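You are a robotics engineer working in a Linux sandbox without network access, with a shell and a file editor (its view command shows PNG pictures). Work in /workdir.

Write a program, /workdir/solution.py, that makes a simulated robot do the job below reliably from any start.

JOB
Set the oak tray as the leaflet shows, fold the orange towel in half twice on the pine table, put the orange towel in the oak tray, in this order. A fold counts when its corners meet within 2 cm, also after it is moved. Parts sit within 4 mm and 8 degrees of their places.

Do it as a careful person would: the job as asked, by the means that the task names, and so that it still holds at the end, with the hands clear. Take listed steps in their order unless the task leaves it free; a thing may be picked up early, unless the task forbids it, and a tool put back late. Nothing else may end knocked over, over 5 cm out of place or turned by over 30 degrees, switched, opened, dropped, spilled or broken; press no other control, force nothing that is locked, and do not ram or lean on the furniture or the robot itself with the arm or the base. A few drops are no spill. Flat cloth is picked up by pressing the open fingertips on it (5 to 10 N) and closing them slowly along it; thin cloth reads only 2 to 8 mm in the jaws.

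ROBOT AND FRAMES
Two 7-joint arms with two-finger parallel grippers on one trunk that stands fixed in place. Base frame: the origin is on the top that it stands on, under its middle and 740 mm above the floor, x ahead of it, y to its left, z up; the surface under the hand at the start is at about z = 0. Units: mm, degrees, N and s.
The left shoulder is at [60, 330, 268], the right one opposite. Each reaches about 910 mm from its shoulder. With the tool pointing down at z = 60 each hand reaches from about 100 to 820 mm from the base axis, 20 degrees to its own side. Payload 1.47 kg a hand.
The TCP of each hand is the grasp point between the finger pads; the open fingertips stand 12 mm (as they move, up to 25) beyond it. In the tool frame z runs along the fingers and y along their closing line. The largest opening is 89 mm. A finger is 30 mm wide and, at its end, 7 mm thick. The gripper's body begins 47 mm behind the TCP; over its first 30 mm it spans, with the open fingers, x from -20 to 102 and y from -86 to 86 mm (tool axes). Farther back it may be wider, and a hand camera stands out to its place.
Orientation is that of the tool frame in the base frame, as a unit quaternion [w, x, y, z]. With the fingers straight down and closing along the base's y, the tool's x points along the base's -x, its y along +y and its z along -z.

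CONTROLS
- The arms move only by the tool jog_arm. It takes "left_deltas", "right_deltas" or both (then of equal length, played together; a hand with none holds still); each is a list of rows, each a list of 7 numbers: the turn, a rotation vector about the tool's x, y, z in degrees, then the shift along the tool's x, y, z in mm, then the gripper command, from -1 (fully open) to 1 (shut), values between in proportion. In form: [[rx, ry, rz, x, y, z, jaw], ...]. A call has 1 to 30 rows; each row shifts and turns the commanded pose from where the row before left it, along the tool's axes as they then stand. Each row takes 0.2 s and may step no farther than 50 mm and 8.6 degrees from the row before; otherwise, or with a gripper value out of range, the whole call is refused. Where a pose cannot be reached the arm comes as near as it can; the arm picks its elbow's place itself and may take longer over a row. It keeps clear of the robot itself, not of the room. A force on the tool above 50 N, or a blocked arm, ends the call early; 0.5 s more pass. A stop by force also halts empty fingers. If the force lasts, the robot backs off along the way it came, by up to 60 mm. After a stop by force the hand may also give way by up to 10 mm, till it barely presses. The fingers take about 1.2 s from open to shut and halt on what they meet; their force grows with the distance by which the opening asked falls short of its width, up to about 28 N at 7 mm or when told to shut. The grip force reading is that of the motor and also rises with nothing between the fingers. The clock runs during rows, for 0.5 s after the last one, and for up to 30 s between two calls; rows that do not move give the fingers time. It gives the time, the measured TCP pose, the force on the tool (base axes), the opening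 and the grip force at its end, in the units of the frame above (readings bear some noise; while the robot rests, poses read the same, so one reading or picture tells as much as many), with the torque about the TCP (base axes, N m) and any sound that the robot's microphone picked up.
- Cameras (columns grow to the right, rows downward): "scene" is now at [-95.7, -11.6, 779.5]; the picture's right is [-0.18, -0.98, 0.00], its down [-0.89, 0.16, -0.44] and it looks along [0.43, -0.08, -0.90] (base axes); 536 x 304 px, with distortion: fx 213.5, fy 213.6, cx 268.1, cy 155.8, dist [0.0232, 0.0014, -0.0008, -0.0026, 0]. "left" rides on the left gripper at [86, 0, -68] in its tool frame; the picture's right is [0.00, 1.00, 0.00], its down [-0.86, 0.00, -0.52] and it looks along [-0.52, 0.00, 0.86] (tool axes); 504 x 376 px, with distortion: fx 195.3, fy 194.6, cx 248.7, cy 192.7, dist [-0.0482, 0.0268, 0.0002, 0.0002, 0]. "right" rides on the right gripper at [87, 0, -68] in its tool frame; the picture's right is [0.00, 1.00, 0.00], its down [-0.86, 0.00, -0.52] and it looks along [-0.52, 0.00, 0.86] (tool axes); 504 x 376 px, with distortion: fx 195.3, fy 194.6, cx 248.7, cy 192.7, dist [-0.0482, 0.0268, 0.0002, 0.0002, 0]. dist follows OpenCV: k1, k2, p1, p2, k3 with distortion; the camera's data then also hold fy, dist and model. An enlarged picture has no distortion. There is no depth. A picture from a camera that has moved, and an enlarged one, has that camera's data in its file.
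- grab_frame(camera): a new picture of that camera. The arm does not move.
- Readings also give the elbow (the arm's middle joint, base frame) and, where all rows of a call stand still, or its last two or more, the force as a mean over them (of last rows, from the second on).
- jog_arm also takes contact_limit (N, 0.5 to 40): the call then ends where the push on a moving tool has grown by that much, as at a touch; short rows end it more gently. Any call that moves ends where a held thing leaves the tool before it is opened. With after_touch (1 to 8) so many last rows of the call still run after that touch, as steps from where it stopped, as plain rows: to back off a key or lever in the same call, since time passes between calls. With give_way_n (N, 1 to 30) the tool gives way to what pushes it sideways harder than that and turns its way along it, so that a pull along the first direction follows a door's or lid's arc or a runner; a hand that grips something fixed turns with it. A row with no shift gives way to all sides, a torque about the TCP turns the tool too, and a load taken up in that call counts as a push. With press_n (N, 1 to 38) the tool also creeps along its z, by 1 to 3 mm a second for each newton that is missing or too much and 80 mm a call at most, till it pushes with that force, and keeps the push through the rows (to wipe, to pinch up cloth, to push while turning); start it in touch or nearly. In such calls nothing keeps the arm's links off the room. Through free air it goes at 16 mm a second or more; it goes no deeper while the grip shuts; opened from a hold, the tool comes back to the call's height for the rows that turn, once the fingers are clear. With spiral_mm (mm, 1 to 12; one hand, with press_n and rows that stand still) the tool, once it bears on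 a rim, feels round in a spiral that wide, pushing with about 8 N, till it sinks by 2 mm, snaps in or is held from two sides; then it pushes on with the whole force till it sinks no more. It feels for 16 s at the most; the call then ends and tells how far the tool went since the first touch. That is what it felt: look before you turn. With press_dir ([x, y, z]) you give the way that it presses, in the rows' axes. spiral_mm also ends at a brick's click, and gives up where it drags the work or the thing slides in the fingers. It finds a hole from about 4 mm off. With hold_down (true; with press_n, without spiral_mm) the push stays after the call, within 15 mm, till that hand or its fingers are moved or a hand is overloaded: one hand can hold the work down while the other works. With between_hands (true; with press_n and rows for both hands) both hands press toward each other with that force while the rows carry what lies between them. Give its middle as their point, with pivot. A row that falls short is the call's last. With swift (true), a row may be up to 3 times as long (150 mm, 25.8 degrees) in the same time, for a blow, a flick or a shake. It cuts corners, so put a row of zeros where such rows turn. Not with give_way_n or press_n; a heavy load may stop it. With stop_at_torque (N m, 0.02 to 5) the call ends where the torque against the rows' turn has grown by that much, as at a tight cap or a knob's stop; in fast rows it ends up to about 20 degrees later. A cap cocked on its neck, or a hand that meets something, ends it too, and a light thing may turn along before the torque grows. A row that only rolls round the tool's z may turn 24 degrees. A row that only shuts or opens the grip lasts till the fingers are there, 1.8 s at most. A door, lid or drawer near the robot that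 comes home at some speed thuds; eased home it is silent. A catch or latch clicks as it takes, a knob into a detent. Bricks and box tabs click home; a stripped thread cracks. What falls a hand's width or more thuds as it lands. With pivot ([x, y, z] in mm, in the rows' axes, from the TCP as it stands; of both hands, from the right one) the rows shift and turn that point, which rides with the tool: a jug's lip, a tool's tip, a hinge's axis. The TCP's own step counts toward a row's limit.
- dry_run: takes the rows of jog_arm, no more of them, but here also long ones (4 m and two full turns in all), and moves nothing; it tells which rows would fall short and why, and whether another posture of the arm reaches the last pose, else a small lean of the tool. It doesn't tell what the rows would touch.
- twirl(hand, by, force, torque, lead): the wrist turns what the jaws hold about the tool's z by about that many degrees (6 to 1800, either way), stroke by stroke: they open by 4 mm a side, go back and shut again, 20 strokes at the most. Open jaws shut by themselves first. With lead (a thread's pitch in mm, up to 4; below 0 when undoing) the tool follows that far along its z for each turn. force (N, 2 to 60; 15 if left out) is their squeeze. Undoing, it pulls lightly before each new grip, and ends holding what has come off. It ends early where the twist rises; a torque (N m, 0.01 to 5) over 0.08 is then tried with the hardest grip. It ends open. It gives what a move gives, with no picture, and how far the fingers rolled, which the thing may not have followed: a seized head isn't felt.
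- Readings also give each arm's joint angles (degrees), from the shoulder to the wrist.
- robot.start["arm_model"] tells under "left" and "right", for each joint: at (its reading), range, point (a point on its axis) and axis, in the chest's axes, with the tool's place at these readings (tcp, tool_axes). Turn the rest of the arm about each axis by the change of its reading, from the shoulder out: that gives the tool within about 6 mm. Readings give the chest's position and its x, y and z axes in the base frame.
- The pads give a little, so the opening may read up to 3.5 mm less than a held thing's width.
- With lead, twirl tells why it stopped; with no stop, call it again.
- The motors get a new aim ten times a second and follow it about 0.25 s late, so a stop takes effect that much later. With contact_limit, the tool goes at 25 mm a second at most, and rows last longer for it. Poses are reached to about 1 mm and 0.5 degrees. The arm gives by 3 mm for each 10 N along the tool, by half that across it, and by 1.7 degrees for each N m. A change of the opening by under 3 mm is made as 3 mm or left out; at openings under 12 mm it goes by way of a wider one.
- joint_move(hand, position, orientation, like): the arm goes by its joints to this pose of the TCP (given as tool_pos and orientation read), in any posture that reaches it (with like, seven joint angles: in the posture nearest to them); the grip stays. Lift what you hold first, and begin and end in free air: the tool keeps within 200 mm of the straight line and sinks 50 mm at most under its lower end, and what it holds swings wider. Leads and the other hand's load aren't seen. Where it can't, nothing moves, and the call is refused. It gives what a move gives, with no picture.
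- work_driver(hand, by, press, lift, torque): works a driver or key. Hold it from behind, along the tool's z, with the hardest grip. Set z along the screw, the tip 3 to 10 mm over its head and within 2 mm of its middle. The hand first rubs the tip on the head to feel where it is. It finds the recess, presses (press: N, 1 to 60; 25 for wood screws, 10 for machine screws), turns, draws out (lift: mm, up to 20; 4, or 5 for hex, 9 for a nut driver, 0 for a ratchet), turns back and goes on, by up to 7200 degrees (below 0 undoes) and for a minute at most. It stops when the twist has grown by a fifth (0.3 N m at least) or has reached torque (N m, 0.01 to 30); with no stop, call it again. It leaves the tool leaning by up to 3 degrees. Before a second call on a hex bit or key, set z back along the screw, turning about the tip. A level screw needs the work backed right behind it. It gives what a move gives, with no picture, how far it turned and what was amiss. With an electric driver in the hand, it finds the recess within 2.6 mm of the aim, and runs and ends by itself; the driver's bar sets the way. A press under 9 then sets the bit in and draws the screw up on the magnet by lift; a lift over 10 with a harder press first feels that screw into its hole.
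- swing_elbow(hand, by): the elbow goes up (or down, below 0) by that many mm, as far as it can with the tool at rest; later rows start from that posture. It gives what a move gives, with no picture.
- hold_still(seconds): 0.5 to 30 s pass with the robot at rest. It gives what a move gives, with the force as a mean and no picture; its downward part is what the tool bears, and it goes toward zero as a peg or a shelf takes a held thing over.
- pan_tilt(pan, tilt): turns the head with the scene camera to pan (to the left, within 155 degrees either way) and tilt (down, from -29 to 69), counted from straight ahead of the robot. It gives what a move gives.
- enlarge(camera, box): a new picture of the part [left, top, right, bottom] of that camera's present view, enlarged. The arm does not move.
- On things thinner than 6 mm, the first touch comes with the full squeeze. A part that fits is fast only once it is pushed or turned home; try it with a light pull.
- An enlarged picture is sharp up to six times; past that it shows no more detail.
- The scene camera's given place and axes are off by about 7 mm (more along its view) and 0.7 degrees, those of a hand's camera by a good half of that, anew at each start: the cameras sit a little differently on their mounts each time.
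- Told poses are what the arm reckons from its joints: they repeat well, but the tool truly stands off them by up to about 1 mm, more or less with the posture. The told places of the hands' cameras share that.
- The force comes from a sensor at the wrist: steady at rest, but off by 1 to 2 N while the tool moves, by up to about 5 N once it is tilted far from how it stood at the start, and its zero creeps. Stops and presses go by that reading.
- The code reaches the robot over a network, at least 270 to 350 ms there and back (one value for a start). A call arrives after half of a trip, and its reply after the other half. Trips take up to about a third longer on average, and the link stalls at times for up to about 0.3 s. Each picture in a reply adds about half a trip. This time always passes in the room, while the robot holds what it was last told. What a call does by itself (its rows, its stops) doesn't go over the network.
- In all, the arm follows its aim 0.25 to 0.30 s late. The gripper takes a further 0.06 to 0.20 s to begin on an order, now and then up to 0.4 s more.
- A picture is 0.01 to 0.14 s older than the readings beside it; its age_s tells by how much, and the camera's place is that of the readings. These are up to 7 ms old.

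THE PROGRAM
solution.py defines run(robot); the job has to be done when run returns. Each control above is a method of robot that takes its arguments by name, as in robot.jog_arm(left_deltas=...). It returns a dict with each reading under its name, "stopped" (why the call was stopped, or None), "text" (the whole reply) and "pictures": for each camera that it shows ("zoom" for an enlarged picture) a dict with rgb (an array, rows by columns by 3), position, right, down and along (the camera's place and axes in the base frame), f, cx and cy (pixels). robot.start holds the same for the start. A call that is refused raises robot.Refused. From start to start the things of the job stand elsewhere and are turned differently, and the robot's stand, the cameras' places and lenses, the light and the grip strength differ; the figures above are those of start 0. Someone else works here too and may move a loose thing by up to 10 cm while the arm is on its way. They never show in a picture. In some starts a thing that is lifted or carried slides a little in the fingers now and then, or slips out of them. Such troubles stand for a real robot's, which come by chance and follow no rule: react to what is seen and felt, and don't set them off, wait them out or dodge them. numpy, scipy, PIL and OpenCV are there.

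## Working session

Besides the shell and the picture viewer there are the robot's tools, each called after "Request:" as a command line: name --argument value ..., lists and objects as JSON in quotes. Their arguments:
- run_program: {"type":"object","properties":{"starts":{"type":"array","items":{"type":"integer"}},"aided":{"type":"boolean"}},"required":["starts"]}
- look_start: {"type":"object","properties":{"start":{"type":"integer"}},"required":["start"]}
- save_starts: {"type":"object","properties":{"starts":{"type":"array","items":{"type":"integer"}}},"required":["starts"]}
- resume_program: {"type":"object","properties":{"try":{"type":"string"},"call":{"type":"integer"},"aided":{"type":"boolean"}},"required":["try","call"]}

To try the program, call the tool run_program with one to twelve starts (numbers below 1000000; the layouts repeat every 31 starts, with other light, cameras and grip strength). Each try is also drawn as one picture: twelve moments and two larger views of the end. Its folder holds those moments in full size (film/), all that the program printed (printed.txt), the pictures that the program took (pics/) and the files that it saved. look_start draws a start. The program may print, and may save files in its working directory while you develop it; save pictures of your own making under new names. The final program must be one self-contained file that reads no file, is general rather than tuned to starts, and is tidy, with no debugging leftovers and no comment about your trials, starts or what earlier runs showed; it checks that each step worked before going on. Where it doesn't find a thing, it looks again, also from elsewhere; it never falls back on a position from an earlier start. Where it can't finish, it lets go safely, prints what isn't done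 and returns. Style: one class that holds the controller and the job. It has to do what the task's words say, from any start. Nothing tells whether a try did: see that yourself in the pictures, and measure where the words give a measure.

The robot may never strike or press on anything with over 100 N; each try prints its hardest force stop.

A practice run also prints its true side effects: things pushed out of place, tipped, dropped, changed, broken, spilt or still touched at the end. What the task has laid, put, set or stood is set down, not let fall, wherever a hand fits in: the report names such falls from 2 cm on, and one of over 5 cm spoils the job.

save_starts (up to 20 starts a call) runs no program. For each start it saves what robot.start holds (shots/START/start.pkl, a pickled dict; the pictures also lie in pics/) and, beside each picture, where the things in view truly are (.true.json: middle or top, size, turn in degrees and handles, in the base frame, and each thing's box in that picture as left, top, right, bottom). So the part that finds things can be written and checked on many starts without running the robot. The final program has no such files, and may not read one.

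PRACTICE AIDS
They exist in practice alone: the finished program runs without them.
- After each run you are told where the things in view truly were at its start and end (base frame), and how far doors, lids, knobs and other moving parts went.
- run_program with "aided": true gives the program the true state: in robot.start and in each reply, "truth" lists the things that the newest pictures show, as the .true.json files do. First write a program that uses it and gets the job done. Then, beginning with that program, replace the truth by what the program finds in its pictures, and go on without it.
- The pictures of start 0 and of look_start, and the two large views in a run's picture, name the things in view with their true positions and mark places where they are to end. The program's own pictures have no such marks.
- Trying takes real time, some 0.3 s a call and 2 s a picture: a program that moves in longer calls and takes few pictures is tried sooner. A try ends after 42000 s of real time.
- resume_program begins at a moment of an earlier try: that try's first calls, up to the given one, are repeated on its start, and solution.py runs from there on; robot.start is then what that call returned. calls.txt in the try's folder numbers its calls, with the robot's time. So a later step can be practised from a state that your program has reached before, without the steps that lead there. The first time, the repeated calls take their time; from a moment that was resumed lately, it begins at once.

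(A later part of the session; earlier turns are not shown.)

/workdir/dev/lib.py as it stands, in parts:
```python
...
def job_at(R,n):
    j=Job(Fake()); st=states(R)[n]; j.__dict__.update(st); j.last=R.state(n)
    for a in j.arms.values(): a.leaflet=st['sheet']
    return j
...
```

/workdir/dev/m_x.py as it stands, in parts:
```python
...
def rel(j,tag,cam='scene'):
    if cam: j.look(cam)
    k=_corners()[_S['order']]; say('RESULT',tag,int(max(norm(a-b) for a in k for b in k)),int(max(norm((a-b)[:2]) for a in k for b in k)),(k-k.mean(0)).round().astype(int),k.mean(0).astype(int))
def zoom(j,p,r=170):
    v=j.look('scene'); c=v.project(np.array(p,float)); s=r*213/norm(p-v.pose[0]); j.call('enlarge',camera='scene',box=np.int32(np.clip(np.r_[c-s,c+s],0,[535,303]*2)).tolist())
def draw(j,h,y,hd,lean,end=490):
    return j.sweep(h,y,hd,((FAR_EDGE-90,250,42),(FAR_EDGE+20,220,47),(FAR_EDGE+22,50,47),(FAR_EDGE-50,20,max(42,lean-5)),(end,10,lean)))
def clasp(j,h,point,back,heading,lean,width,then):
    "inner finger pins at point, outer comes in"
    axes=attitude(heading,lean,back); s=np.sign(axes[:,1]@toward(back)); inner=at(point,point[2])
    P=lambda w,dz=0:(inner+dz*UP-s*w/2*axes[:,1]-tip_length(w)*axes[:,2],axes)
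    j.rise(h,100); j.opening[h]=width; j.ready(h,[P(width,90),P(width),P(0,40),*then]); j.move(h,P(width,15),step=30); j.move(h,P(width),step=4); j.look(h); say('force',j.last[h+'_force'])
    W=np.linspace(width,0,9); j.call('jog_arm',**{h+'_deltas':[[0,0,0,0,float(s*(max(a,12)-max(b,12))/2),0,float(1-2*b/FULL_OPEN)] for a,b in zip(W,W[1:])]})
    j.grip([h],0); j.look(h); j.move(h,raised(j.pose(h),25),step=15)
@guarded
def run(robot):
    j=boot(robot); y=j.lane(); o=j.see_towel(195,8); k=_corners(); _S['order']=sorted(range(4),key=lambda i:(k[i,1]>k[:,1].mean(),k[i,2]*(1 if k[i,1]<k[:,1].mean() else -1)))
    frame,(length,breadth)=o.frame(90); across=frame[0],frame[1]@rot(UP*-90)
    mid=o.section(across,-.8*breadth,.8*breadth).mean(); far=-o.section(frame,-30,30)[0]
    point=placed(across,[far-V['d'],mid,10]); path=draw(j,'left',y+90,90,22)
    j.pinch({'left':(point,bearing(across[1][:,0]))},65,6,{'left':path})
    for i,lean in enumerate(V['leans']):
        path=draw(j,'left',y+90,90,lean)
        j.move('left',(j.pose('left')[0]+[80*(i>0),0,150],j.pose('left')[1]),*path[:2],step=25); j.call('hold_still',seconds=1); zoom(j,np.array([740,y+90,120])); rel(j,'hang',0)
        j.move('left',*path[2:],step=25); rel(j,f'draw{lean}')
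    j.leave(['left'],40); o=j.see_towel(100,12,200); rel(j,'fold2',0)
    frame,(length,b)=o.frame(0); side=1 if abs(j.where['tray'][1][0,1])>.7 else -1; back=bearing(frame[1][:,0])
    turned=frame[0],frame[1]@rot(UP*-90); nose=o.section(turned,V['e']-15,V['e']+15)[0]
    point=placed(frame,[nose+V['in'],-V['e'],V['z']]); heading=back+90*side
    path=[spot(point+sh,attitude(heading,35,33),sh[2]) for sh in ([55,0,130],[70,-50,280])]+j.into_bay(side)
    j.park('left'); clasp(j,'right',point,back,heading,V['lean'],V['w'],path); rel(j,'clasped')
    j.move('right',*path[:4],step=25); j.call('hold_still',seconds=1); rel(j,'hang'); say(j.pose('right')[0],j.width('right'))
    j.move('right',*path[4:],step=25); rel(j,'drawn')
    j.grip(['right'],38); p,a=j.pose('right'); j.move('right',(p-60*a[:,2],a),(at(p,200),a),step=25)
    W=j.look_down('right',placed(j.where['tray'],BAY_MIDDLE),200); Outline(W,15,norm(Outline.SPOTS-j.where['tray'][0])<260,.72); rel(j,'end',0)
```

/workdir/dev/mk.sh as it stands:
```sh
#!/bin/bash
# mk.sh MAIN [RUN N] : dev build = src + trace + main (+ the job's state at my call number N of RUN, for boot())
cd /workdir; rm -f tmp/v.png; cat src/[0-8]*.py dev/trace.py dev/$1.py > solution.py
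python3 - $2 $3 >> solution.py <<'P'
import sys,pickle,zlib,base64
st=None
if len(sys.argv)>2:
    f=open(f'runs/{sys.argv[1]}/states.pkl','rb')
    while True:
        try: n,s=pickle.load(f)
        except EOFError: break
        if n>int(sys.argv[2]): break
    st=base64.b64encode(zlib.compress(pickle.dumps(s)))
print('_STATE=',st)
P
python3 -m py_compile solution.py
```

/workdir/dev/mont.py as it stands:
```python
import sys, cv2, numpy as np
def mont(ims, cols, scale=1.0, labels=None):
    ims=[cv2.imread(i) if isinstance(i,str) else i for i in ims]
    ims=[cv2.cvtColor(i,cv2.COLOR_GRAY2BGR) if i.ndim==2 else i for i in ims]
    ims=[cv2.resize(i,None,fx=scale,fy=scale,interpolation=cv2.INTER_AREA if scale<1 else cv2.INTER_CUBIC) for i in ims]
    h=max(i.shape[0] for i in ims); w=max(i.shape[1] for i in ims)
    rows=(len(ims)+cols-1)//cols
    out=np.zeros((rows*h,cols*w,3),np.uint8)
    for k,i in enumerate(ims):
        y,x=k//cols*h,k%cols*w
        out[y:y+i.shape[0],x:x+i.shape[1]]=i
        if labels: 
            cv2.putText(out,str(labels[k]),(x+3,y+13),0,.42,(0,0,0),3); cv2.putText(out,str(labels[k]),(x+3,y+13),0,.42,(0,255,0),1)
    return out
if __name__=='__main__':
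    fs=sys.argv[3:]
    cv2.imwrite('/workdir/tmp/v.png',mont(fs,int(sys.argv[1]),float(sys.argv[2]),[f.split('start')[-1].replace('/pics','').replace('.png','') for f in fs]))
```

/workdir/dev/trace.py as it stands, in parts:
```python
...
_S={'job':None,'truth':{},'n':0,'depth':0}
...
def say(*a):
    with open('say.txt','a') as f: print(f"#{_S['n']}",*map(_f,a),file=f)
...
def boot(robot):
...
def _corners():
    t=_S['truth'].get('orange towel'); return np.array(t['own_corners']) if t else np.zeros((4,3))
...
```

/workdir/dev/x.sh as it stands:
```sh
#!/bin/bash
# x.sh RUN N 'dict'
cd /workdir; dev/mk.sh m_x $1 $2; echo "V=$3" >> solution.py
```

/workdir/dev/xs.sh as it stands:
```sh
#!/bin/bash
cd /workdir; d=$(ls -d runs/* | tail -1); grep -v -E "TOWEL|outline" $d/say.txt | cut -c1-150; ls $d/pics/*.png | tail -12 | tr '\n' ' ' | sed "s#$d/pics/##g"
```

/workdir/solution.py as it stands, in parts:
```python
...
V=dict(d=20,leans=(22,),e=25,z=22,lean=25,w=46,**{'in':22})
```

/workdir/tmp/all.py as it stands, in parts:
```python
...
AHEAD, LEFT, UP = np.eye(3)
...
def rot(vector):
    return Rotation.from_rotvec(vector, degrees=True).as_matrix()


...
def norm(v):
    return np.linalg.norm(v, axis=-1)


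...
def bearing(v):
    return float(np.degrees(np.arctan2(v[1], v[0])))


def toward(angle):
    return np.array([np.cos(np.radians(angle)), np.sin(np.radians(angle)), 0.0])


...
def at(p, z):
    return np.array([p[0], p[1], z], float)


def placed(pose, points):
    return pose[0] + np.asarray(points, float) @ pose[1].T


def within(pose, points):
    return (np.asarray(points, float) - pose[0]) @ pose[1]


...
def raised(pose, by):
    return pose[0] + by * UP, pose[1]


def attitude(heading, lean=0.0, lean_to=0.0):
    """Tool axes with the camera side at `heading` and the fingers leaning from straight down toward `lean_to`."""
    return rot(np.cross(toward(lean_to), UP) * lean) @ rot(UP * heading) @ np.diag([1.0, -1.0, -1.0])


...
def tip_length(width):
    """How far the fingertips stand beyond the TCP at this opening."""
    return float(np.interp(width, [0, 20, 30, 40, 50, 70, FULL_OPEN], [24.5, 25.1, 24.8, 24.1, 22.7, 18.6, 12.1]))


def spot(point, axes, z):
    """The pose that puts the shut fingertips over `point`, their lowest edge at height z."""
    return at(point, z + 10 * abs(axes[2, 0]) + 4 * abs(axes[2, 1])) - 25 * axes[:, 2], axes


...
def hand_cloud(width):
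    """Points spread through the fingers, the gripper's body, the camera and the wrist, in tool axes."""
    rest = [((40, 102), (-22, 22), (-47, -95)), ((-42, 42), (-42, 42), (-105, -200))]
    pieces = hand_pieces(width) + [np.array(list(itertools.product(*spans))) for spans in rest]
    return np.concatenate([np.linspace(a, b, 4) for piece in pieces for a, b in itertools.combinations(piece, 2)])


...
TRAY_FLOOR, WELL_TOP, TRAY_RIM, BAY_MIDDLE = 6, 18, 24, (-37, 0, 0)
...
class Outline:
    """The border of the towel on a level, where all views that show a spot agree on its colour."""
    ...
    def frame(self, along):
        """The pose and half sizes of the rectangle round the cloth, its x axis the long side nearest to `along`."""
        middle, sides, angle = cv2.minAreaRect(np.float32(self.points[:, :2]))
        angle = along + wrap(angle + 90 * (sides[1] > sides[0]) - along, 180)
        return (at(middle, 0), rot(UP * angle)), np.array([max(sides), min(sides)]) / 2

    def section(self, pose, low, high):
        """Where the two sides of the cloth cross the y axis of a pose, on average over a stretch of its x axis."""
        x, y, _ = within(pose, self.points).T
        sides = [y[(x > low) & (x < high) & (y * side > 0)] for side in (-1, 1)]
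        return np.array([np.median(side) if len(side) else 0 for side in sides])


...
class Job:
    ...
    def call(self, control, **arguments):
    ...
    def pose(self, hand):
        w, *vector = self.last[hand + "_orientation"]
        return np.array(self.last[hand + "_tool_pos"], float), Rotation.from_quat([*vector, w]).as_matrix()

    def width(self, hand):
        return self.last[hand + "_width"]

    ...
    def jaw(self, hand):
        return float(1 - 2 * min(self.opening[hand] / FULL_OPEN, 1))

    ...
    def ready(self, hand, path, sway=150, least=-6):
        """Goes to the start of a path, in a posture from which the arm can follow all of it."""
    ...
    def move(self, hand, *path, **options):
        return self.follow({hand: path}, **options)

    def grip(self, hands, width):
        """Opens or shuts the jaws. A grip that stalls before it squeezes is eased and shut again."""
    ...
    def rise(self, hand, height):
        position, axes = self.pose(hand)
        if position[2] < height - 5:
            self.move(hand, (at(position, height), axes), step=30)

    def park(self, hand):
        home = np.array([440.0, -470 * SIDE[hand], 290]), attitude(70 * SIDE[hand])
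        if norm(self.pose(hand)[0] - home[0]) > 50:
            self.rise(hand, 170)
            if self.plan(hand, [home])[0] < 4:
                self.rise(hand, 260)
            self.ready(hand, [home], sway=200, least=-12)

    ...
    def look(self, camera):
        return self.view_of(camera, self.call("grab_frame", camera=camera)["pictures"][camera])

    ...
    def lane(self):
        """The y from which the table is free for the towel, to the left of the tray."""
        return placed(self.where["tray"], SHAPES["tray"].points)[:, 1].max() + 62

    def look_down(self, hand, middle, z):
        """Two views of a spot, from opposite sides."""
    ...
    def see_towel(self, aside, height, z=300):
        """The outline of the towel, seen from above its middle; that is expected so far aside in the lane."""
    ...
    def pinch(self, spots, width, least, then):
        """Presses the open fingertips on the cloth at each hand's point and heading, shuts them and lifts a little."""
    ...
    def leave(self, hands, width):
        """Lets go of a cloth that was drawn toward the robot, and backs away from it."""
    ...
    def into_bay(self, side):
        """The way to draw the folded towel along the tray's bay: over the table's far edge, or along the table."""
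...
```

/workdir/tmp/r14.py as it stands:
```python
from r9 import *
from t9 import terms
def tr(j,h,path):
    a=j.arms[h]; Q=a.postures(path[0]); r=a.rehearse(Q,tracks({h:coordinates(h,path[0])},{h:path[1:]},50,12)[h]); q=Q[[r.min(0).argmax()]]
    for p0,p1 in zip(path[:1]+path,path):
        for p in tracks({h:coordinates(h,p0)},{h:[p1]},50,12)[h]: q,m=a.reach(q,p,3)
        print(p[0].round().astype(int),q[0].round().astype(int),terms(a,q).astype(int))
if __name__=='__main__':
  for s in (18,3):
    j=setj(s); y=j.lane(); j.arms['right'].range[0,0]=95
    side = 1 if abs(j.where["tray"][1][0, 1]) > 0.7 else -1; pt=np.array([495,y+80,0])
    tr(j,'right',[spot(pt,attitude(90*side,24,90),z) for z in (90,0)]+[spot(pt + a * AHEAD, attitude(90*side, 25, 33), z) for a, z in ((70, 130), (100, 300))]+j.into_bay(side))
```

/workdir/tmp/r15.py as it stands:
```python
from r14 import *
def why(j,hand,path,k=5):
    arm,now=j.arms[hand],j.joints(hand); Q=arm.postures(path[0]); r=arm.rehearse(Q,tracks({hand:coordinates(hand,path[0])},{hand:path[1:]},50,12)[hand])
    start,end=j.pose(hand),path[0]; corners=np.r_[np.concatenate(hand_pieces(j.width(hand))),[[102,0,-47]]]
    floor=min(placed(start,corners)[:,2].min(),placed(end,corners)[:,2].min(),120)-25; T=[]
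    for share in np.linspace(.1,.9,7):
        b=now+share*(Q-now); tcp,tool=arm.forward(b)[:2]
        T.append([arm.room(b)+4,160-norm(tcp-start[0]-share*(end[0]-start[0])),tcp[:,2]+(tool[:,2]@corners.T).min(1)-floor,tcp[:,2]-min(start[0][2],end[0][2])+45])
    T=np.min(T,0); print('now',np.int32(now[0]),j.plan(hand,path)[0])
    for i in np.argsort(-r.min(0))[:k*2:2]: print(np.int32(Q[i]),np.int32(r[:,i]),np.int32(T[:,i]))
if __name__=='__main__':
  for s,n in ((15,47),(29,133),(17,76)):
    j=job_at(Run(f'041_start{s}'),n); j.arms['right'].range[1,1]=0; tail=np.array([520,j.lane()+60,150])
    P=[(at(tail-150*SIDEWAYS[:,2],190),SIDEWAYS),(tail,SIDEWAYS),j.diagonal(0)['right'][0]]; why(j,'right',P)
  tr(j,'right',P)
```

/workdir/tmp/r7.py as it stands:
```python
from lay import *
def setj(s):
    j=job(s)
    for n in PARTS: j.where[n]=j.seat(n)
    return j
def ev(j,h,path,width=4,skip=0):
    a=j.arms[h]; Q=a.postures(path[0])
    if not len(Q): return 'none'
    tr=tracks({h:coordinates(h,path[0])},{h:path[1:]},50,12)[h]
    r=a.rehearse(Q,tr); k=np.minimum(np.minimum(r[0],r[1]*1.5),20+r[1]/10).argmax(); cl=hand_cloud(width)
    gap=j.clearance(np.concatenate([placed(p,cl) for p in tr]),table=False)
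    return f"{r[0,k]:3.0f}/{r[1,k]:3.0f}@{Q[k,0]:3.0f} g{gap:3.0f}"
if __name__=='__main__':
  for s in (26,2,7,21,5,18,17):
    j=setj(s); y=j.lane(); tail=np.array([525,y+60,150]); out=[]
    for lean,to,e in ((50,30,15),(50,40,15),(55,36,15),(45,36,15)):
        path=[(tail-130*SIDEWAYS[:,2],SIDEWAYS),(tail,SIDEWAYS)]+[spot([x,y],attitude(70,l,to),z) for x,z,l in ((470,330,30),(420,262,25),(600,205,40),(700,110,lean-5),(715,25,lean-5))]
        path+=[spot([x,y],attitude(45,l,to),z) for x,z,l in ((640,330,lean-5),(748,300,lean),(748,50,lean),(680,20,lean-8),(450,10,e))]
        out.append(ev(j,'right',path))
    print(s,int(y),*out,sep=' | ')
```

View /workdir/tmp/v.png

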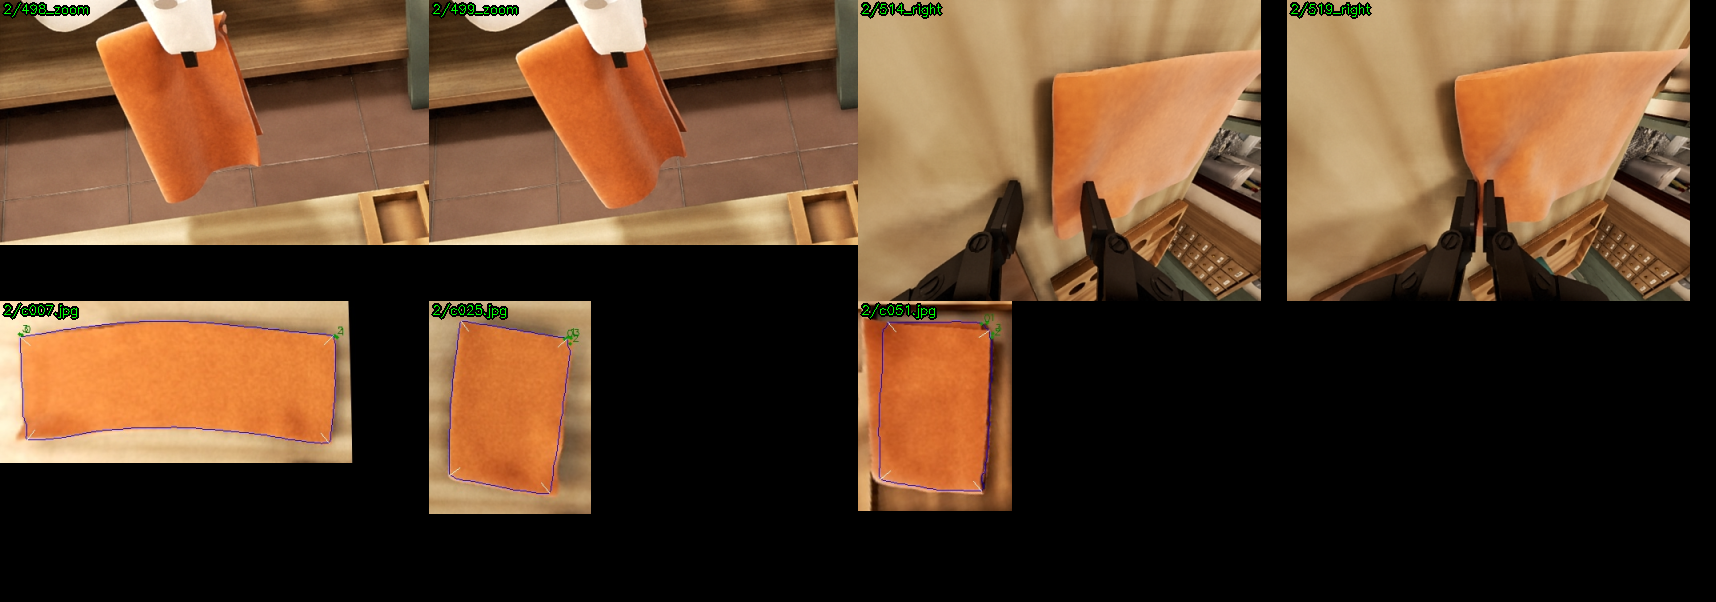

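```bash
cd /workdir && dev/x.sh 043_start2 429 "dict(d=16,leans=(22,),e=38,z=15,lean=12,w=58,**{'in':34})"
```

```text
(no output)
```

Request:
resume_program --try "043_start2" --call 429 --aided true

```text
start 2: the program ran to its end; ended at 1076 s after 48 calls; force stops 0; side effects: none; picture: runs/046_start2/film.png
truly, at the start (base frame, mm): oak tray middle [577.0, -214.0, 12.0], turned 90.0 degrees; teal miniature middle [405.0, -7.0, 36.0], turned -28.0 degrees; pink miniature middle [334.0, 48.0, 44.0], turned -136.0 degrees; yellow miniature middle [345.0, -65.0, 44.0], turned 90.0 degrees; stoneware crock middle [345.0, -130.0, 31.0], turned 90.0 degrees; wide cork middle [345.0, -200.0, 19.0], turned 90.0 degrees; china dish middle [312.0, -352.0, 20.0], turned -139.0 degrees; olive soap tablet middle [329.0, -261.0, 19.0], turned 117.0 degrees; orange towel middle [642.0, 143.0, 20.0], its own corners [[635.0, 215.0, 3.0], [526.0, 124.0, 15.0], [714.0, 82.0, 3.0], [720.0, 192.0, 3.0]], 31% lying open; pine table top [340.0, -110.0, 0.0], turned -90.0 degrees; oak tray top [577.0, -252.0, 6.0], turned 90.0 degrees; oak tray leaflet middle [172.0, -58.0, 133.0], turned 91.0 degrees; toiletries board middle [345.0, -150.0, 4.0], turned 90.0 degrees
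truly, at the end (base frame, mm): oak tray middle [577.0, -214.0, 12.0], turned 90.0 degrees; teal miniature middle [549.0, -123.0, 42.0], turned -29.0 degrees; pink miniature middle [364.0, 26.0, 44.0], turned -140.0 degrees; yellow miniature middle [367.0, -87.0, 44.0], turned 86.0 degrees; stoneware crock middle [363.0, -153.0, 31.0], turned 86.0 degrees; wide cork middle [359.0, -222.0, 19.0], turned 86.0 degrees; china dish middle [315.0, -372.0, 20.0], turned -143.0 degrees; olive soap tablet middle [339.0, -282.0, 19.0], turned 113.0 degrees; orange towel middle [580.0, -235.0, 19.0], its own corners [[677.0, -291.0, 20.0], [672.0, -307.0, 15.0], [658.0, -321.0, 9.0], [647.0, -312.0, 25.0]], 27% lying open; pine table top [340.0, -110.0, 0.0], turned -90.0 degrees; oak tray top [577.0, -252.0, 6.0], turned 90.0 degrees; toiletries board middle [362.0, -173.0, 4.0], turned 86.0 degrees; yellow t-shirt middle [606.0, -542.0, 31.0], its own corners (two of the hem, then the upper outer ends) [[574.0, -553.0, 9.0], [600.0, -560.0, 1.0], [664.0, -628.0, 1.0], [579.0, -442.0, 2.0]], the middle of its top edge [649.0, -525.0, 2.0], 22% lying open
```

```bash
cd /workdir; dev/xs.sh; d=runs/046_start2; python3 dev/mont.py 4 0.8 $(ls $d/pics/*_right.png | sed -n 2,3p) $(ls $d/c0*.jpg | tail -2)
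```

```text
#11 touch l [585.1, 178.4, 31.5] [.30,1.7,6.3]
#12 grip [l,9.9,26.7]
#17 RESULT hang 50 49 [[-4,-1,-8],[-21,-9,2],[26,5,12],[-1,5,-6]] [787,43,64]
#19 RESULT draw22 18 10 [[2,1,-4],[-6,-2,-8],[4,-3,8],[2,5,2]] [652,38,10]
#25 RESULT fold2 18 9 [[1,1,-4],[-6,-2,-7],[3,-3,9],[1,5,3]] [649,38,10]
#26 TIGHT right 2.1 ([463,90,120] y83 t168)
#32 force [1.4,-.50,1.2]
#34 grip [r,8.3,21.9]
#37 RESULT clasped 18 10 [[1,1,-4],[-6,-3,-7],[3,-3,9],[2,4,3]] [648,37,10]
#40 RESULT hang 60 51 [[-2,0,-12],[-28,-13,-5],[22,0,26],[8,13,-9]] [776,-297,81]
#40 [743,-249,274] 7.7
#42 RESULT drawn 37 37 [[9,1,-2],[-5,-13,-8],[-18,-4,8],[13,17,3]] [663,-307,17]
#48 RESULT end 37 36 [[8,1,-2],[-6,-13,-8],[-16,-4,8],[14,17,3]] [663,-307,17]
498_scene.png 499_zoom.png 501_scene.png 505_left.png 507_left.png 514_right.png 517_right.png 519_scene.png 522_scene.png 524_scene.png 528_right.png 530_right.png 
```

View /workdir/tmp/v.png

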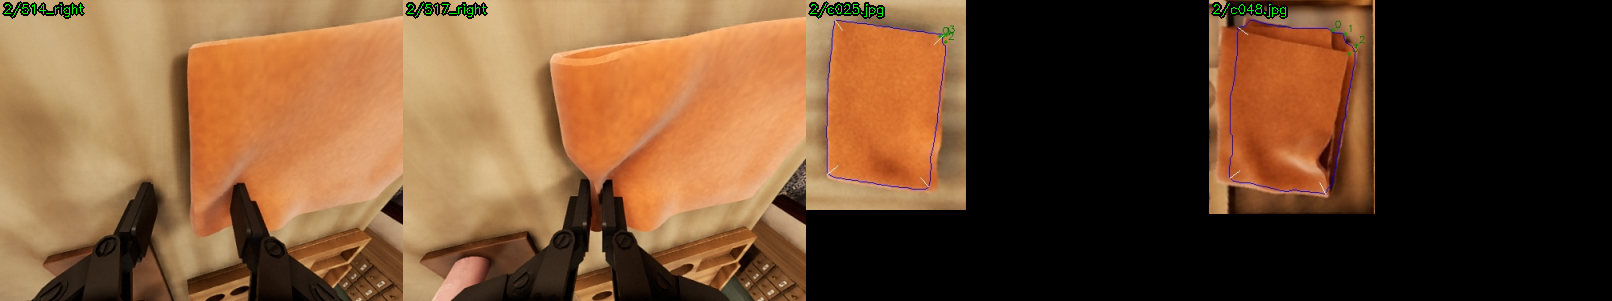

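```bash
cd /workdir && python3 - <<'E'
s=open('dev/m_x.py').read()
a=s.index("    frame,(length,b)=o.frame(0); side")
s=s[:a]+'''    for e,inn,z,lean,w in V['T']:
        frame,(length,b)=o.frame(0); back=bearing(frame[1][:,0]); turned=frame[0],frame[1]@rot(UP*-90); nose=o.section(turned,e-8,e+8)[0]
        point=placed(frame,[nose+inn,-e,z]); path=draw(j,'right',y+70-e,90,25,520); say('TRY',e,inn,z,lean,w,back)
        j.park('left'); clasp(j,'right',point,back,back+90,lean,w,path)
        j.move('right',(j.pose('right')[0]+[55,0,110],j.pose('right')[1]),*path[:2],step=25); rel(j,'hang'); say(j.width('right'))
        j.move('right',*path[2:],step=25); j.leave(['right'],35); o=j.see_towel(100,12,200); rel(j,'end',0)
'''
s=s.replace("path=draw(j,'left',y+90,90,lean)","path=draw(j,'left',y+50,90,lean,520)").replace("j.call('hold_still',seconds=1); zoom(j,np.array([740,y+90,120])); rel(j,'hang',0)","pass").replace("; j.look(h); say('force',j.last[h+'_force'])","").replace("j.grip([h],0); j.look(h);","j.grip([h],0);").replace("j.ready(h,[P(width,90),P(width),P(0,40),*then])","j.ready(h,[P(width,90),P(width),P(0,40),*then],least=-12)")
open('dev/m_x.py','w').write(s)
E
dev/x.sh 043_start2 429 "dict(d=20,leans=(22,),T=[(-48,22,22,25,46),(-15,22,22,25,46),(25,22,22,25,46)])"
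```

```text
(no output)
```

Request:
resume_program --try "043_start2" --call 429 --aided true

```text
start 2: the program ran to its end; ended at 1029 s after 23 calls; force stops 0; side effects: none; picture: runs/047_start2/film.png
truly, at the start (base frame, mm): oak tray middle [577.0, -214.0, 12.0], turned 90.0 degrees; teal miniature middle [405.0, -7.0, 36.0], turned -28.0 degrees; pink miniature middle [334.0, 48.0, 44.0], turned -136.0 degrees; yellow miniature middle [345.0, -65.0, 44.0], turned 90.0 degrees; stoneware crock middle [345.0, -130.0, 31.0], turned 90.0 degrees; wide cork middle [345.0, -200.0, 19.0], turned 90.0 degrees; china dish middle [312.0, -352.0, 20.0], turned -139.0 degrees; olive soap tablet middle [329.0, -261.0, 19.0], turned 117.0 degrees; orange towel middle [642.0, 143.0, 20.0], its own corners [[635.0, 215.0, 3.0], [526.0, 124.0, 15.0], [714.0, 82.0, 3.0], [720.0, 192.0, 3.0]], 31% lying open; pine table top [340.0, -110.0, 0.0], turned -90.0 degrees; oak tray top [577.0, -252.0, 6.0], turned 90.0 degrees; oak tray leaflet middle [172.0, -58.0, 133.0], turned 91.0 degrees; toiletries board middle [345.0, -150.0, 4.0], turned 90.0 degrees
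truly, at the end (base frame, mm): oak tray middle [577.0, -214.0, 12.0], turned 90.0 degrees; teal miniature middle [549.0, -123.0, 42.0], turned -29.0 degrees; pink miniature middle [364.0, 26.0, 44.0], turned -140.0 degrees; yellow miniature middle [367.0, -87.0, 44.0], turned 86.0 degrees; stoneware crock middle [363.0, -153.0, 31.0], turned 86.0 degrees; wide cork middle [359.0, -222.0, 19.0], turned 86.0 degrees; china dish middle [315.0, -372.0, 20.0], turned -143.0 degrees; olive soap tablet middle [339.0, -282.0, 19.0], turned 113.0 degrees; orange towel middle [597.0, 69.0, 12.0], its own corners [[681.0, 1.0, 14.0], [681.0, -7.0, 8.0], [673.0, -7.0, 3.0], [682.0, -5.0, 20.0]], 26% lying open; pine table top [340.0, -110.0, 0.0], turned -90.0 degrees; oak tray top [577.0, -252.0, 6.0], turned 90.0 degrees; yellow t-shirt middle [606.0, -542.0, 31.0], its own corners (two of the hem, then the upper outer ends) [[574.0, -553.0, 9.0], [600.0, -560.0, 1.0], [664.0, -628.0, 1.0], [579.0, -442.0, 2.0]], the middle of its top edge [649.0, -525.0, 2.0], 22% lying open; toiletries board middle [362.0, -173.0, 4.0], turned 86.0 degrees
```

```bash
cd /workdir; dev/xs.sh; d=runs/047_start2; python3 dev/mont.py 6 1.2 $(ls $d/c*.jpg | tail -n +2)
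```

```text
#11 touch l [582.2, 178.2, 31.7] [-1.1,2.3,6.9]
#12 grip [l,9.9,27.6]
#16 RESULT draw22 19 9 [[2,-2,-3],[-6,-2,-8],[3,-1,9],[1,5,3]] [683,-4,11]
#22 RESULT fold2 19 11 [[2,-2,-3],[-6,-2,-8],[3,0,9],[2,6,3]] [679,-4,11]
#22 TRY -48 22 22 25 46 -7.1
#23 TIGHT right -15.4 ([498,136,123] y83 t155)
#23 SETBACK the right arm has no room for that
482_left.png 483_left.png 484_right.png 485_scene.png 487_left.png 489_left.png 498_scene.png 502_left.png 504_left.png 
```

View /workdir/tmp/v.png

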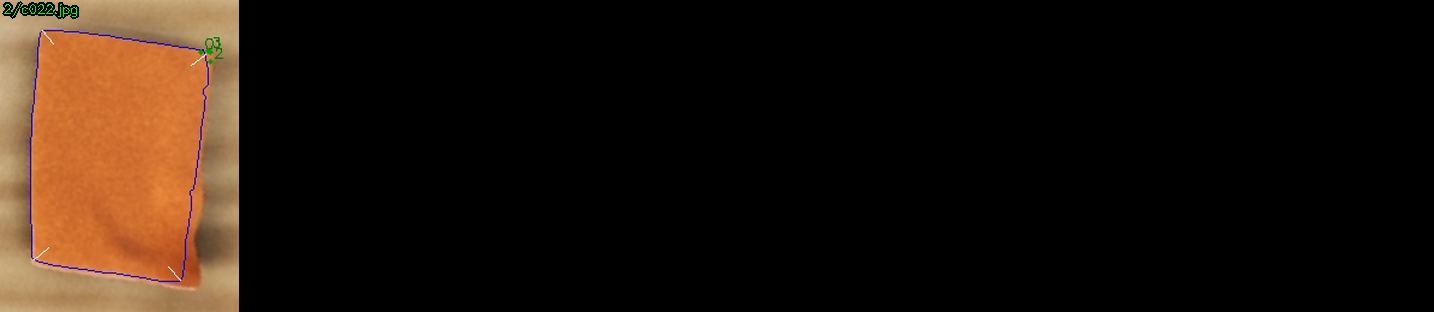

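```bash
cd /workdir && python3 - <<'E'
s=open('dev/m_x.py').read()
a=s.index("    for e,inn,z")
s=s[:a]+s[a:].replace("j.park('left'); ","").replace("'right'","'left'").replace("back+90","back-90")
open('dev/m_x.py','w').write(s)
E
dev/x.sh 043_start2 429 "dict(d=20,leans=(22,),T=[(-48,22,22,25,46),(-15,22,22,25,46),(25,22,22,25,46)])"
```

```text
(no output)
```

Request:
resume_program --try "043_start2" --call 429 --aided true

```text
start 2: the program ran to its end; ended at 1135 s after 70 calls; force stops 0; side effects: none; picture: runs/048_start2/film.png
truly, at the start (base frame, mm): oak tray middle [577.0, -214.0, 12.0], turned 90.0 degrees; teal miniature middle [405.0, -7.0, 36.0], turned -28.0 degrees; pink miniature middle [334.0, 48.0, 44.0], turned -136.0 degrees; yellow miniature middle [345.0, -65.0, 44.0], turned 90.0 degrees; stoneware crock middle [345.0, -130.0, 31.0], turned 90.0 degrees; wide cork middle [345.0, -200.0, 19.0], turned 90.0 degrees; china dish middle [312.0, -352.0, 20.0], turned -139.0 degrees; olive soap tablet middle [329.0, -261.0, 19.0], turned 117.0 degrees; orange towel middle [642.0, 143.0, 20.0], its own corners [[635.0, 215.0, 3.0], [526.0, 124.0, 15.0], [714.0, 82.0, 3.0], [720.0, 192.0, 3.0]], 31% lying open; pine table top [340.0, -110.0, 0.0], turned -90.0 degrees; oak tray top [577.0, -252.0, 6.0], turned 90.0 degrees; oak tray leaflet middle [172.0, -58.0, 133.0], turned 91.0 degrees; toiletries board middle [345.0, -150.0, 4.0], turned 90.0 degrees
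truly, at the end (base frame, mm): oak tray middle [577.0, -214.0, 12.0], turned 90.0 degrees; teal miniature middle [549.0, -123.0, 42.0], turned -29.0 degrees; pink miniature middle [364.0, 26.0, 44.0], turned -140.0 degrees; yellow miniature middle [367.0, -87.0, 44.0], turned 86.0 degrees; stoneware crock middle [363.0, -153.0, 31.0], turned 86.0 degrees; wide cork middle [359.0, -222.0, 19.0], turned 86.0 degrees; china dish middle [315.0, -372.0, 20.0], turned -143.0 degrees; olive soap tablet middle [339.0, -282.0, 19.0], turned 113.0 degrees; orange towel middle [531.0, 54.0, 19.0], its own corners [[562.0, 121.0, 3.0], [417.0, 61.0, 3.0], [561.0, -41.0, 3.0], [678.0, -24.0, 3.0]], 29% lying open; pine table top [340.0, -110.0, 0.0], turned -90.0 degrees; oak tray top [577.0, -252.0, 6.0], turned 90.0 degrees; yellow t-shirt middle [606.0, -542.0, 31.0], its own corners (two of the hem, then the upper outer ends) [[574.0, -553.0, 9.0], [600.0, -560.0, 1.0], [664.0, -628.0, 1.0], [579.0, -442.0, 2.0]], the middle of its top edge [649.0, -525.0, 2.0], 22% lying open; toiletries board middle [362.0, -173.0, 4.0], turned 86.0 degrees; oak tray leaflet middle [176.0, -60.0, 133.0], turned 92.0 degrees
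```

```bash
cd /workdir; dev/xs.sh; d=runs/048_start2; python3 dev/mont.py 6 1.2 $(ls $d/c*.jpg | tail -n +2)
```

```text
#11 touch l [582.7, 178.1, 31.9] [-.90,1.8,6.8]
#12 grip [l,9.9,26.7]
#16 RESULT draw22 19 9 [[1,-2,-3],[-6,-2,-8],[3,0,9],[1,5,3]] [679,-7,11]
#22 RESULT fold2 19 10 [[2,-2,-3],[-6,-2,-8],[3,0,9],[2,5,3]] [676,-7,11]
#22 TRY -48 22 22 25 46 -7.7
#27 grip [l,7.7,24.5]
#30 RESULT hang 63 58 [[-14,2,-6],[-22,-12,-6],[22,-24,18],[14,34,-5]] [748,67,9]
#30 4.8
#37 RESULT end 72 72 [[13,10,1],[9,-10,-4],[-25,-34,-4],[2,33,6]] [736,50,6]
#37 TRY -15 22 22 25 46 21.0
#44 grip [l,3.5,28.2]
#47 RESULT hang 128 122 [[-47,2,-8],[-1,-43,-2],[26,-35,37],[22,77,-26]] [762,57,11]
#47 3.5
#54 RESULT end 173 173 [[-88,-25,0],[11,8,0],[12,-43,0],[64,59,0]] [681,78,3]
#54 TRY 25 22 22 25 46 22.4
#60 grip [l,3.2,27.9]
#63 RESULT hang 213 203 [[-127,25,-21],[54,-47,-3],[51,-74,44],[22,95,-21]] [724,25,23]
#63 3.2
#70 RESULT end 274 274 [[-138,32,0],[6,-70,0],[124,-53,0],[8,92,0]] [554,29,3]
498_scene.png 502_left.png 504_left.png 512_scene.png 517_left.png 519_left.png 529_scene.png 534_left.png 536_left.png 545_scene.png 550_left.png 552_left.png 
```

View /workdir/tmp/v.png

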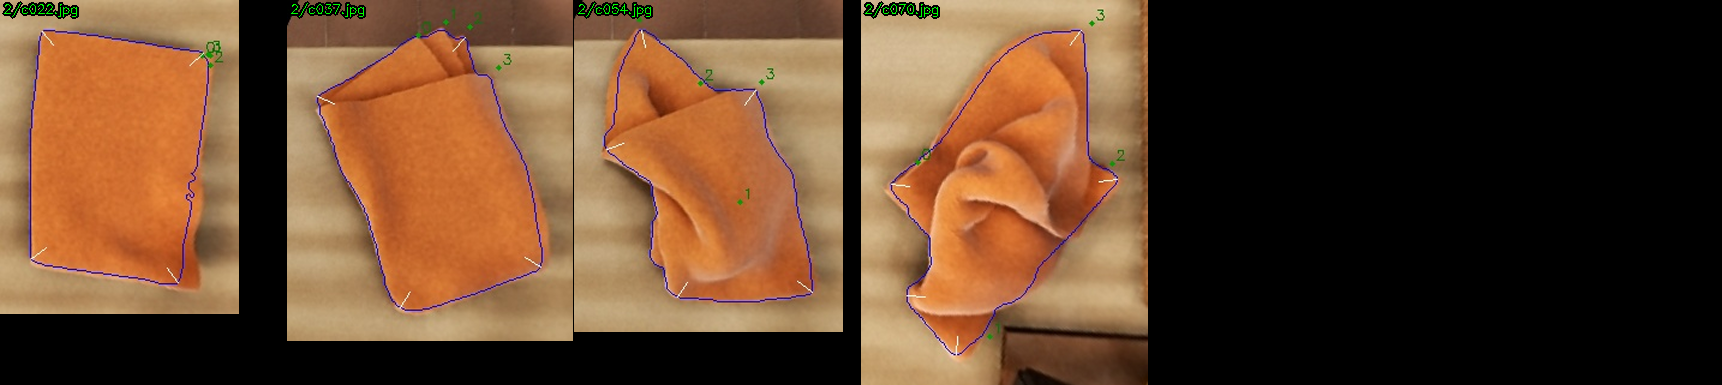

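```bash
cd /workdir
grep -n -A14 "^def hand_pieces" src/*.py | cut -d- -f3- | cut -c1-170; cat > tmp/r18.py <<'E'
from sim import *
for s in (26,2,7,29,18,17):
    j=setj(s); y=j.lane(); out=[]
    for b,x,dy in ((0,520,40),(20,520,40),(20,550,40),(35,520,50),(35,560,50),(50,540,70),(50,580,70)):
        p=spot([x,y+dy],attitude(b+90,45,b),10); out.append(ev(j,'right',[raised(p,90),p],40))
    print(s,int(y),*out,sep=' | ')
print([ (w,l,int(placed(spot([0,0],attitude(90,l,0),w/2*np.sin(np.radians(l))+3),hand_cloud(w))[:,2].min())) for w in (30,45) for l in (45,50,55,60)])
E
python3 tmp/r18.py
```

```text
src/0_geometry.py:132:def hand_pieces(width):
    """Convex pieces of the fingers and the gripper's body, in tool axes."""
    tip, half = tip_length(width), width / 2
    pad = [(x, half + y, tip - back) for back, wide, thick in ((0, 10, 7), (30, 15, 14))
           for x in (-wide, wide) for y in (0, thick)]
    link = pad[4:] + [(x, y, -47) for x in (-17, 17) for y in (0.7 * half, 0.5 * half + 64)]
    body = list(itertools.product((-20, 40), (-60, 60), (-47, -77)))
    return [np.array(piece) * [1, side, 1] for piece in (pad, link) for side in (1, -1)] + [np.array(body, float)]


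def hand_cloud(width):
    """Points spread through the fingers, the gripper's body, the camera and the wrist, in tool axes."""
    rest = [((40, 102), (-22, 22), (-47, -95)), ((-42, 42), (-42, 42), (-105, -200))]
    pieces = hand_pieces(width) + [np.array(list(itertools.product(*spans))) for spans in rest]
    return np.concatenate([np.linspace(a, b, 4) for piece in pieces for a, b in itertools.combinations(piece, 2)])
26 | -73 |  52/ 23@144 g 29 |  52/ 37@131 g 30 |  52/ 37@133 g 54 |  52/ 35@127 g 34 |  51/ 38@130 g 46 |  30/ 32@129 g 45 |  26/ 30@132 g 42
2 | -16 |  18/ 11@157 g 29 |  25/ 27@143 g 30 |  25/ 27@144 g 44 |  26/ 33@138 g 30 |  26/ 32@140 g 30 |  26/ 32@139 g 31 |  25/ 30@142 g 31
7 | 12 |  25/  5@164 g 29 |  33/ 21@150 g 30 |  33/ 21@150 g 45 |  36/ 29@144 g 30 |  35/ 28@145 g 32 |  34/ 28@144 g 33 |  30/ 26@147 g 35
29 | 40 |  59/  2@ 47 g 29 |  65/ 14@156 g 30 |  65/ 15@156 g 45 |  54/ 23@149 g 30 |  49/ 22@151 g 32 |  33/ 24@149 g 33 |  28/ 22@151 g 35
18 | 70 |  32/ -1@ 50 g 39 |  55/  9@162 g 39 |  54/  8@163 g 60 |  56/ 16@156 g 42 |  52/ 16@157 g 44 |  33/ 19@155 g 42 |  29/ 17@157 g 40
17 | 79 |  57/ -2@ 49 g 65 |  65/  7@164 g 49 |  65/  7@164 g 49 |  56/ 15@157 g 35 |  52/ 14@158 g 34 |  33/ 17@156 g 35 |  29/ 15@158 g 35
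[(30, 45, 1), (30, 50, 0), (30, 55, 0), (30, 60, -6), (45, 45, 2), (45, 50, 1), (45, 55, 1), (45, 60, -3)]
```

```bash
cd /workdir && python3 - <<'E'
s=open('dev/m_x.py').read()
a=s.index("def draw(")
s=s[:a]+'''def draw2(j,b,lean):
    E=np.array([520,j.lane()+50,0]); u=toward(b)/toward(b)[0]
    return [spot(E+(x-520)*u,attitude(b-90,l,to),z) for x,z,l,to in ((640,250,32,0),(750,220,35,0),(752,50,35,0),(680,20,32,b/2),(520,10,lean,b))]
def scoop(j,nose,back,lean,w,depth,then):
    axes=attitude(back+90,lean,back); s=np.sign(axes[:,1]@toward(back))
    P=lambda d,dz=0:(at(nose+d*toward(back),2+7*np.sin(np.radians(lean))+dz)+s*w/2*axes[:,1]-tip_length(w)*axes[:,2],axes)
    j.rise('right',100); j.opening['right']=w; j.ready('right',[P(-25,90),P(-25),P(depth),P(depth,40),*then],least=-10); j.move('right',P(-25,15),step=30); j.move('right',P(-20),step=6); j.look('right'); j.move('right',P(depth),step=6); j.look('right'); say('force',j.last['right_force'])
    j.call('jog_arm',right_deltas=[[0]*6+[float(x)] for x in np.linspace(j.jaw('right'),1,7)]); j.grip(['right'],0); j.look('right')
@guarded
def run(robot):
    j=boot(robot); y=j.lane(); o=j.see_towel(195,8); k=_corners(); _S['order']=sorted(range(4),key=lambda i:(k[i,1]>k[:,1].mean(),k[i,2]*(1 if k[i,1]<k[:,1].mean() else -1)))
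    frame,(length,breadth)=o.frame(90); across=frame[0],frame[1]@rot(UP*-90)
    mid=o.section(across,-.8*breadth,.8*breadth).mean(); far=-o.section(frame,-30,30)[0]
    point=placed(across,[far-V['d'],mid,10]); path=draw2(j,V['b'],V['l2'])
    j.pinch({'left':(point,bearing(across[1][:,0]))},65,6,{'left':path})
    j.move('left',raised(j.pose('left'),170),*path,step=25); rel(j,'drawn')
    j.grip(['left'],40); p,a=j.pose('left'); j.move('left',(p-50*a[:,2]-8*toward(V['b']),a),(at(p,170),a),step=25)
    o=j.see_towel(140,18,200); rel(j,'fold2',0); say('top',_S['truth']['orange towel']['top_z'])
    frame,(length,b)=o.frame(V['b']); back=bearing(frame[1][:,0]); turned=frame[0],frame[1]@rot(UP*-90)
    e=-o.section(frame,-length+10,-length+60)[0]-V['e']; nose=placed(frame,[o.section(turned,e-8,e+8)[0],-e,0]); say('nose',nose,back,within(path[-1],nose))
    path=[spot(nose+sh,attitude(back+90,42,33),sh[2]) for sh in ([50,25,130],[70,-50,280])]+j.into_bay(1)
    j.park('left'); scoop(j,nose,back,V['lean'],V['w'],V['depth'],path)
    j.move('right',*path[:4],step=25); rel(j,'hang'); say(j.width('right'))
    j.move('right',*path[4:],step=25); rel(j,'drawn')
    j.grip(['right'],38); p,a=j.pose('right'); j.move('right',(p-60*a[:,2],a),(at(p,200),a),step=25)
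    W=j.look_down('right',placed(j.where['tray'],BAY_MIDDLE),200); Outline(W,22,norm(Outline.SPOTS-j.where['tray'][0])<260,.72); rel(j,'end',0)
'''
open('dev/m_x.py','w').write(s)
E
dev/x.sh 043_start2 429 "dict(d=20,b=35,l2=20,e=20,lean=50,w=44,depth=22)"
```

```text
(no output)
```

Request:
resume_program --try "043_start2" --call 429 --aided true

```text
start 2: the program ran to its end; ended at 1030 s after 23 calls; force stops 0; side effects: none; picture: runs/049_start2/film.png
truly, at the start (base frame, mm): oak tray middle [577.0, -214.0, 12.0], turned 90.0 degrees; teal miniature middle [405.0, -7.0, 36.0], turned -28.0 degrees; pink miniature middle [334.0, 48.0, 44.0], turned -136.0 degrees; yellow miniature middle [345.0, -65.0, 44.0], turned 90.0 degrees; stoneware crock middle [345.0, -130.0, 31.0], turned 90.0 degrees; wide cork middle [345.0, -200.0, 19.0], turned 90.0 degrees; china dish middle [312.0, -352.0, 20.0], turned -139.0 degrees; olive soap tablet middle [329.0, -261.0, 19.0], turned 117.0 degrees; orange towel middle [642.0, 143.0, 20.0], its own corners [[635.0, 215.0, 3.0], [526.0, 124.0, 15.0], [714.0, 82.0, 3.0], [720.0, 192.0, 3.0]], 31% lying open; pine table top [340.0, -110.0, 0.0], turned -90.0 degrees; oak tray top [577.0, -252.0, 6.0], turned 90.0 degrees; oak tray leaflet middle [172.0, -58.0, 133.0], turned 91.0 degrees; toiletries board middle [345.0, -150.0, 4.0], turned 90.0 degrees
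truly, at the end (base frame, mm): oak tray middle [577.0, -214.0, 12.0], turned 90.0 degrees; teal miniature middle [549.0, -123.0, 42.0], turned -29.0 degrees; pink miniature middle [364.0, 26.0, 44.0], turned -140.0 degrees; yellow miniature middle [367.0, -87.0, 44.0], turned 86.0 degrees; stoneware crock middle [363.0, -153.0, 31.0], turned 86.0 degrees; wide cork middle [359.0, -222.0, 19.0], turned 86.0 degrees; china dish middle [315.0, -372.0, 20.0], turned -143.0 degrees; olive soap tablet middle [339.0, -282.0, 19.0], turned 113.0 degrees; orange towel middle [550.0, 89.0, 19.0], its own corners [[674.0, 91.0, 3.0], [618.0, 89.0, 2.0], [591.0, -14.0, 11.0], [673.0, 85.0, 8.0]], 26% lying open; pine table top [340.0, -110.0, 0.0], turned -90.0 degrees; oak tray top [577.0, -252.0, 6.0], turned 90.0 degrees; yellow t-shirt middle [606.0, -542.0, 31.0], its own corners (two of the hem, then the upper outer ends) [[574.0, -553.0, 9.0], [600.0, -560.0, 1.0], [664.0, -628.0, 1.0], [579.0, -442.0, 2.0]], the middle of its top edge [649.0, -525.0, 2.0], 22% lying open; toiletries board middle [362.0, -173.0, 4.0], turned 86.0 degrees
```

```bash
cd /workdir; dev/xs.sh; d=runs/049_start2; python3 dev/mont.py 5 0.75 $(ls $d/pics/*_right.png | sed -n 2,4p) $(ls $d/c*.jpg | tail -n +2)
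```

```text
#11 touch l [581.9, 178.0, 32.1] [-1.0,1.4,6.5]
#12 grip [l,9.9,27.4]
#16 RESULT drawn 127 127 [[-22,26,-4],[-44,-73,7],[32,21,1],[34,27,-4]] [638,61,7]
#22 RESULT fold2 134 133 [[-21,26,-4],[-48,-77,5],[34,22,2],[35,28,-3]] [639,62,6]
#22 top 53
#22 nose [502,22.1,.00] 27.9 [-1.2,23.2,28.7]
#23 TIGHT right -40 ([477,8.5,129] y118 t130)
#23 SETBACK the right arm has no room for that
482_left.png 483_left.png 484_right.png 485_scene.png 487_left.png 489_left.png 498_scene.png 502_left.png 504_left.png 
```

View /workdir/tmp/v.png

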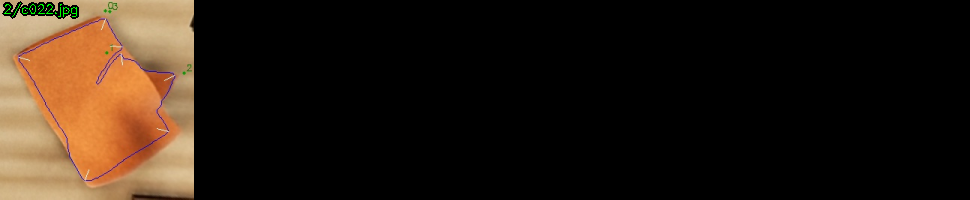

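```bash
cd /workdir && cat > tmp/r19.py <<'E'
from sim import *
from r15 import why,tr
j=job_at(Run('049_start2'),23); nose=np.array([502,22,0.]); back=28; p=spot(nose,attitude(back+90,50,back),20)
P=[raised(p,90),p]+[spot(nose+sh,attitude(back+90,42,33),sh[2]) for sh in ([50,25,130],[70,-50,280])]+j.into_bay(1)
why(j,'right',P,3); tr(j,'right',P)
E
python3 tmp/r19.py
```

```text
now [ 78 -65 -59 116 -53 103 -44] -30.955444065374365
[ 136  -79  -90  139 -133   67   -8] [-30  26] [32 24 33 53]
[ 136  -75  -91  139 -132   64   -5] [-30  27] [37 24 35 55]
[ 136  -69  -92  138 -131   60   -2] [-30  28] [43 24 37 57]
[485  13 129] [ 136  -80  -91  140 -134   68   -8] [ 36  66   5  66 139]
[485  13  39] [ 140  -84 -104  137 -148   65   -2] [ 27  56 -31  26  56]
[538  38 152] [ 143  -79  -88  124 -117   63  -21] [ 32  50  63 142 173]
[558 -37 302] [131 -74 -69 122 -96  69 -37] [ 42  78 105 228 225]
[ 613 -252  333] [114 -70 -63 116 -89  84 -34] [ 46 106 153 294 251]
[ 743 -251  271] [ 127  -74  -79  100 -105   70  -37] [ 42  86 138 365 217]
[ 743 -251   81] [ 127  -86  -97  104 -125   59  -27] [ 30  83 103 275 102]
[ 683 -251   71] [ 121  -84  -96  114 -118   64  -26] [ 32  94  93 231 114]
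[ 526 -252   54] [ 103  -79  -94  142 -113   69  -18] [ 37 115  53 105 121]
[ 480 -253   39] [ 100  -79  -94  147 -108   71  -18] [ 34 117  32  71 119]
```

```bash
cd /workdir && python3 - <<'E'
s=open('dev/m_x.py').read()
a=s.index("    E=np.array([520"); b=s.index("def scoop")
s=s[:a]+'''    return [spot([x,j.lane()+y],attitude(t*b-90,l,t*b),z) for x,y,z,t,l in ((640,140,290,0,32),(750,140,270,0,35),(752,140,50,0,35),(680,140,20,0,32),(615,130,14,.25,26),(580,100,12,.7,lean),(560,55,10,1,lean))]
'''+s[b:]
open('dev/m_x.py','w').write(s)
E
dev/x.sh 043_start2 429 "dict(d=20,b=55,l2=20,e=20,lean=50,w=44,depth=22)"
```

```text
(no output)
```

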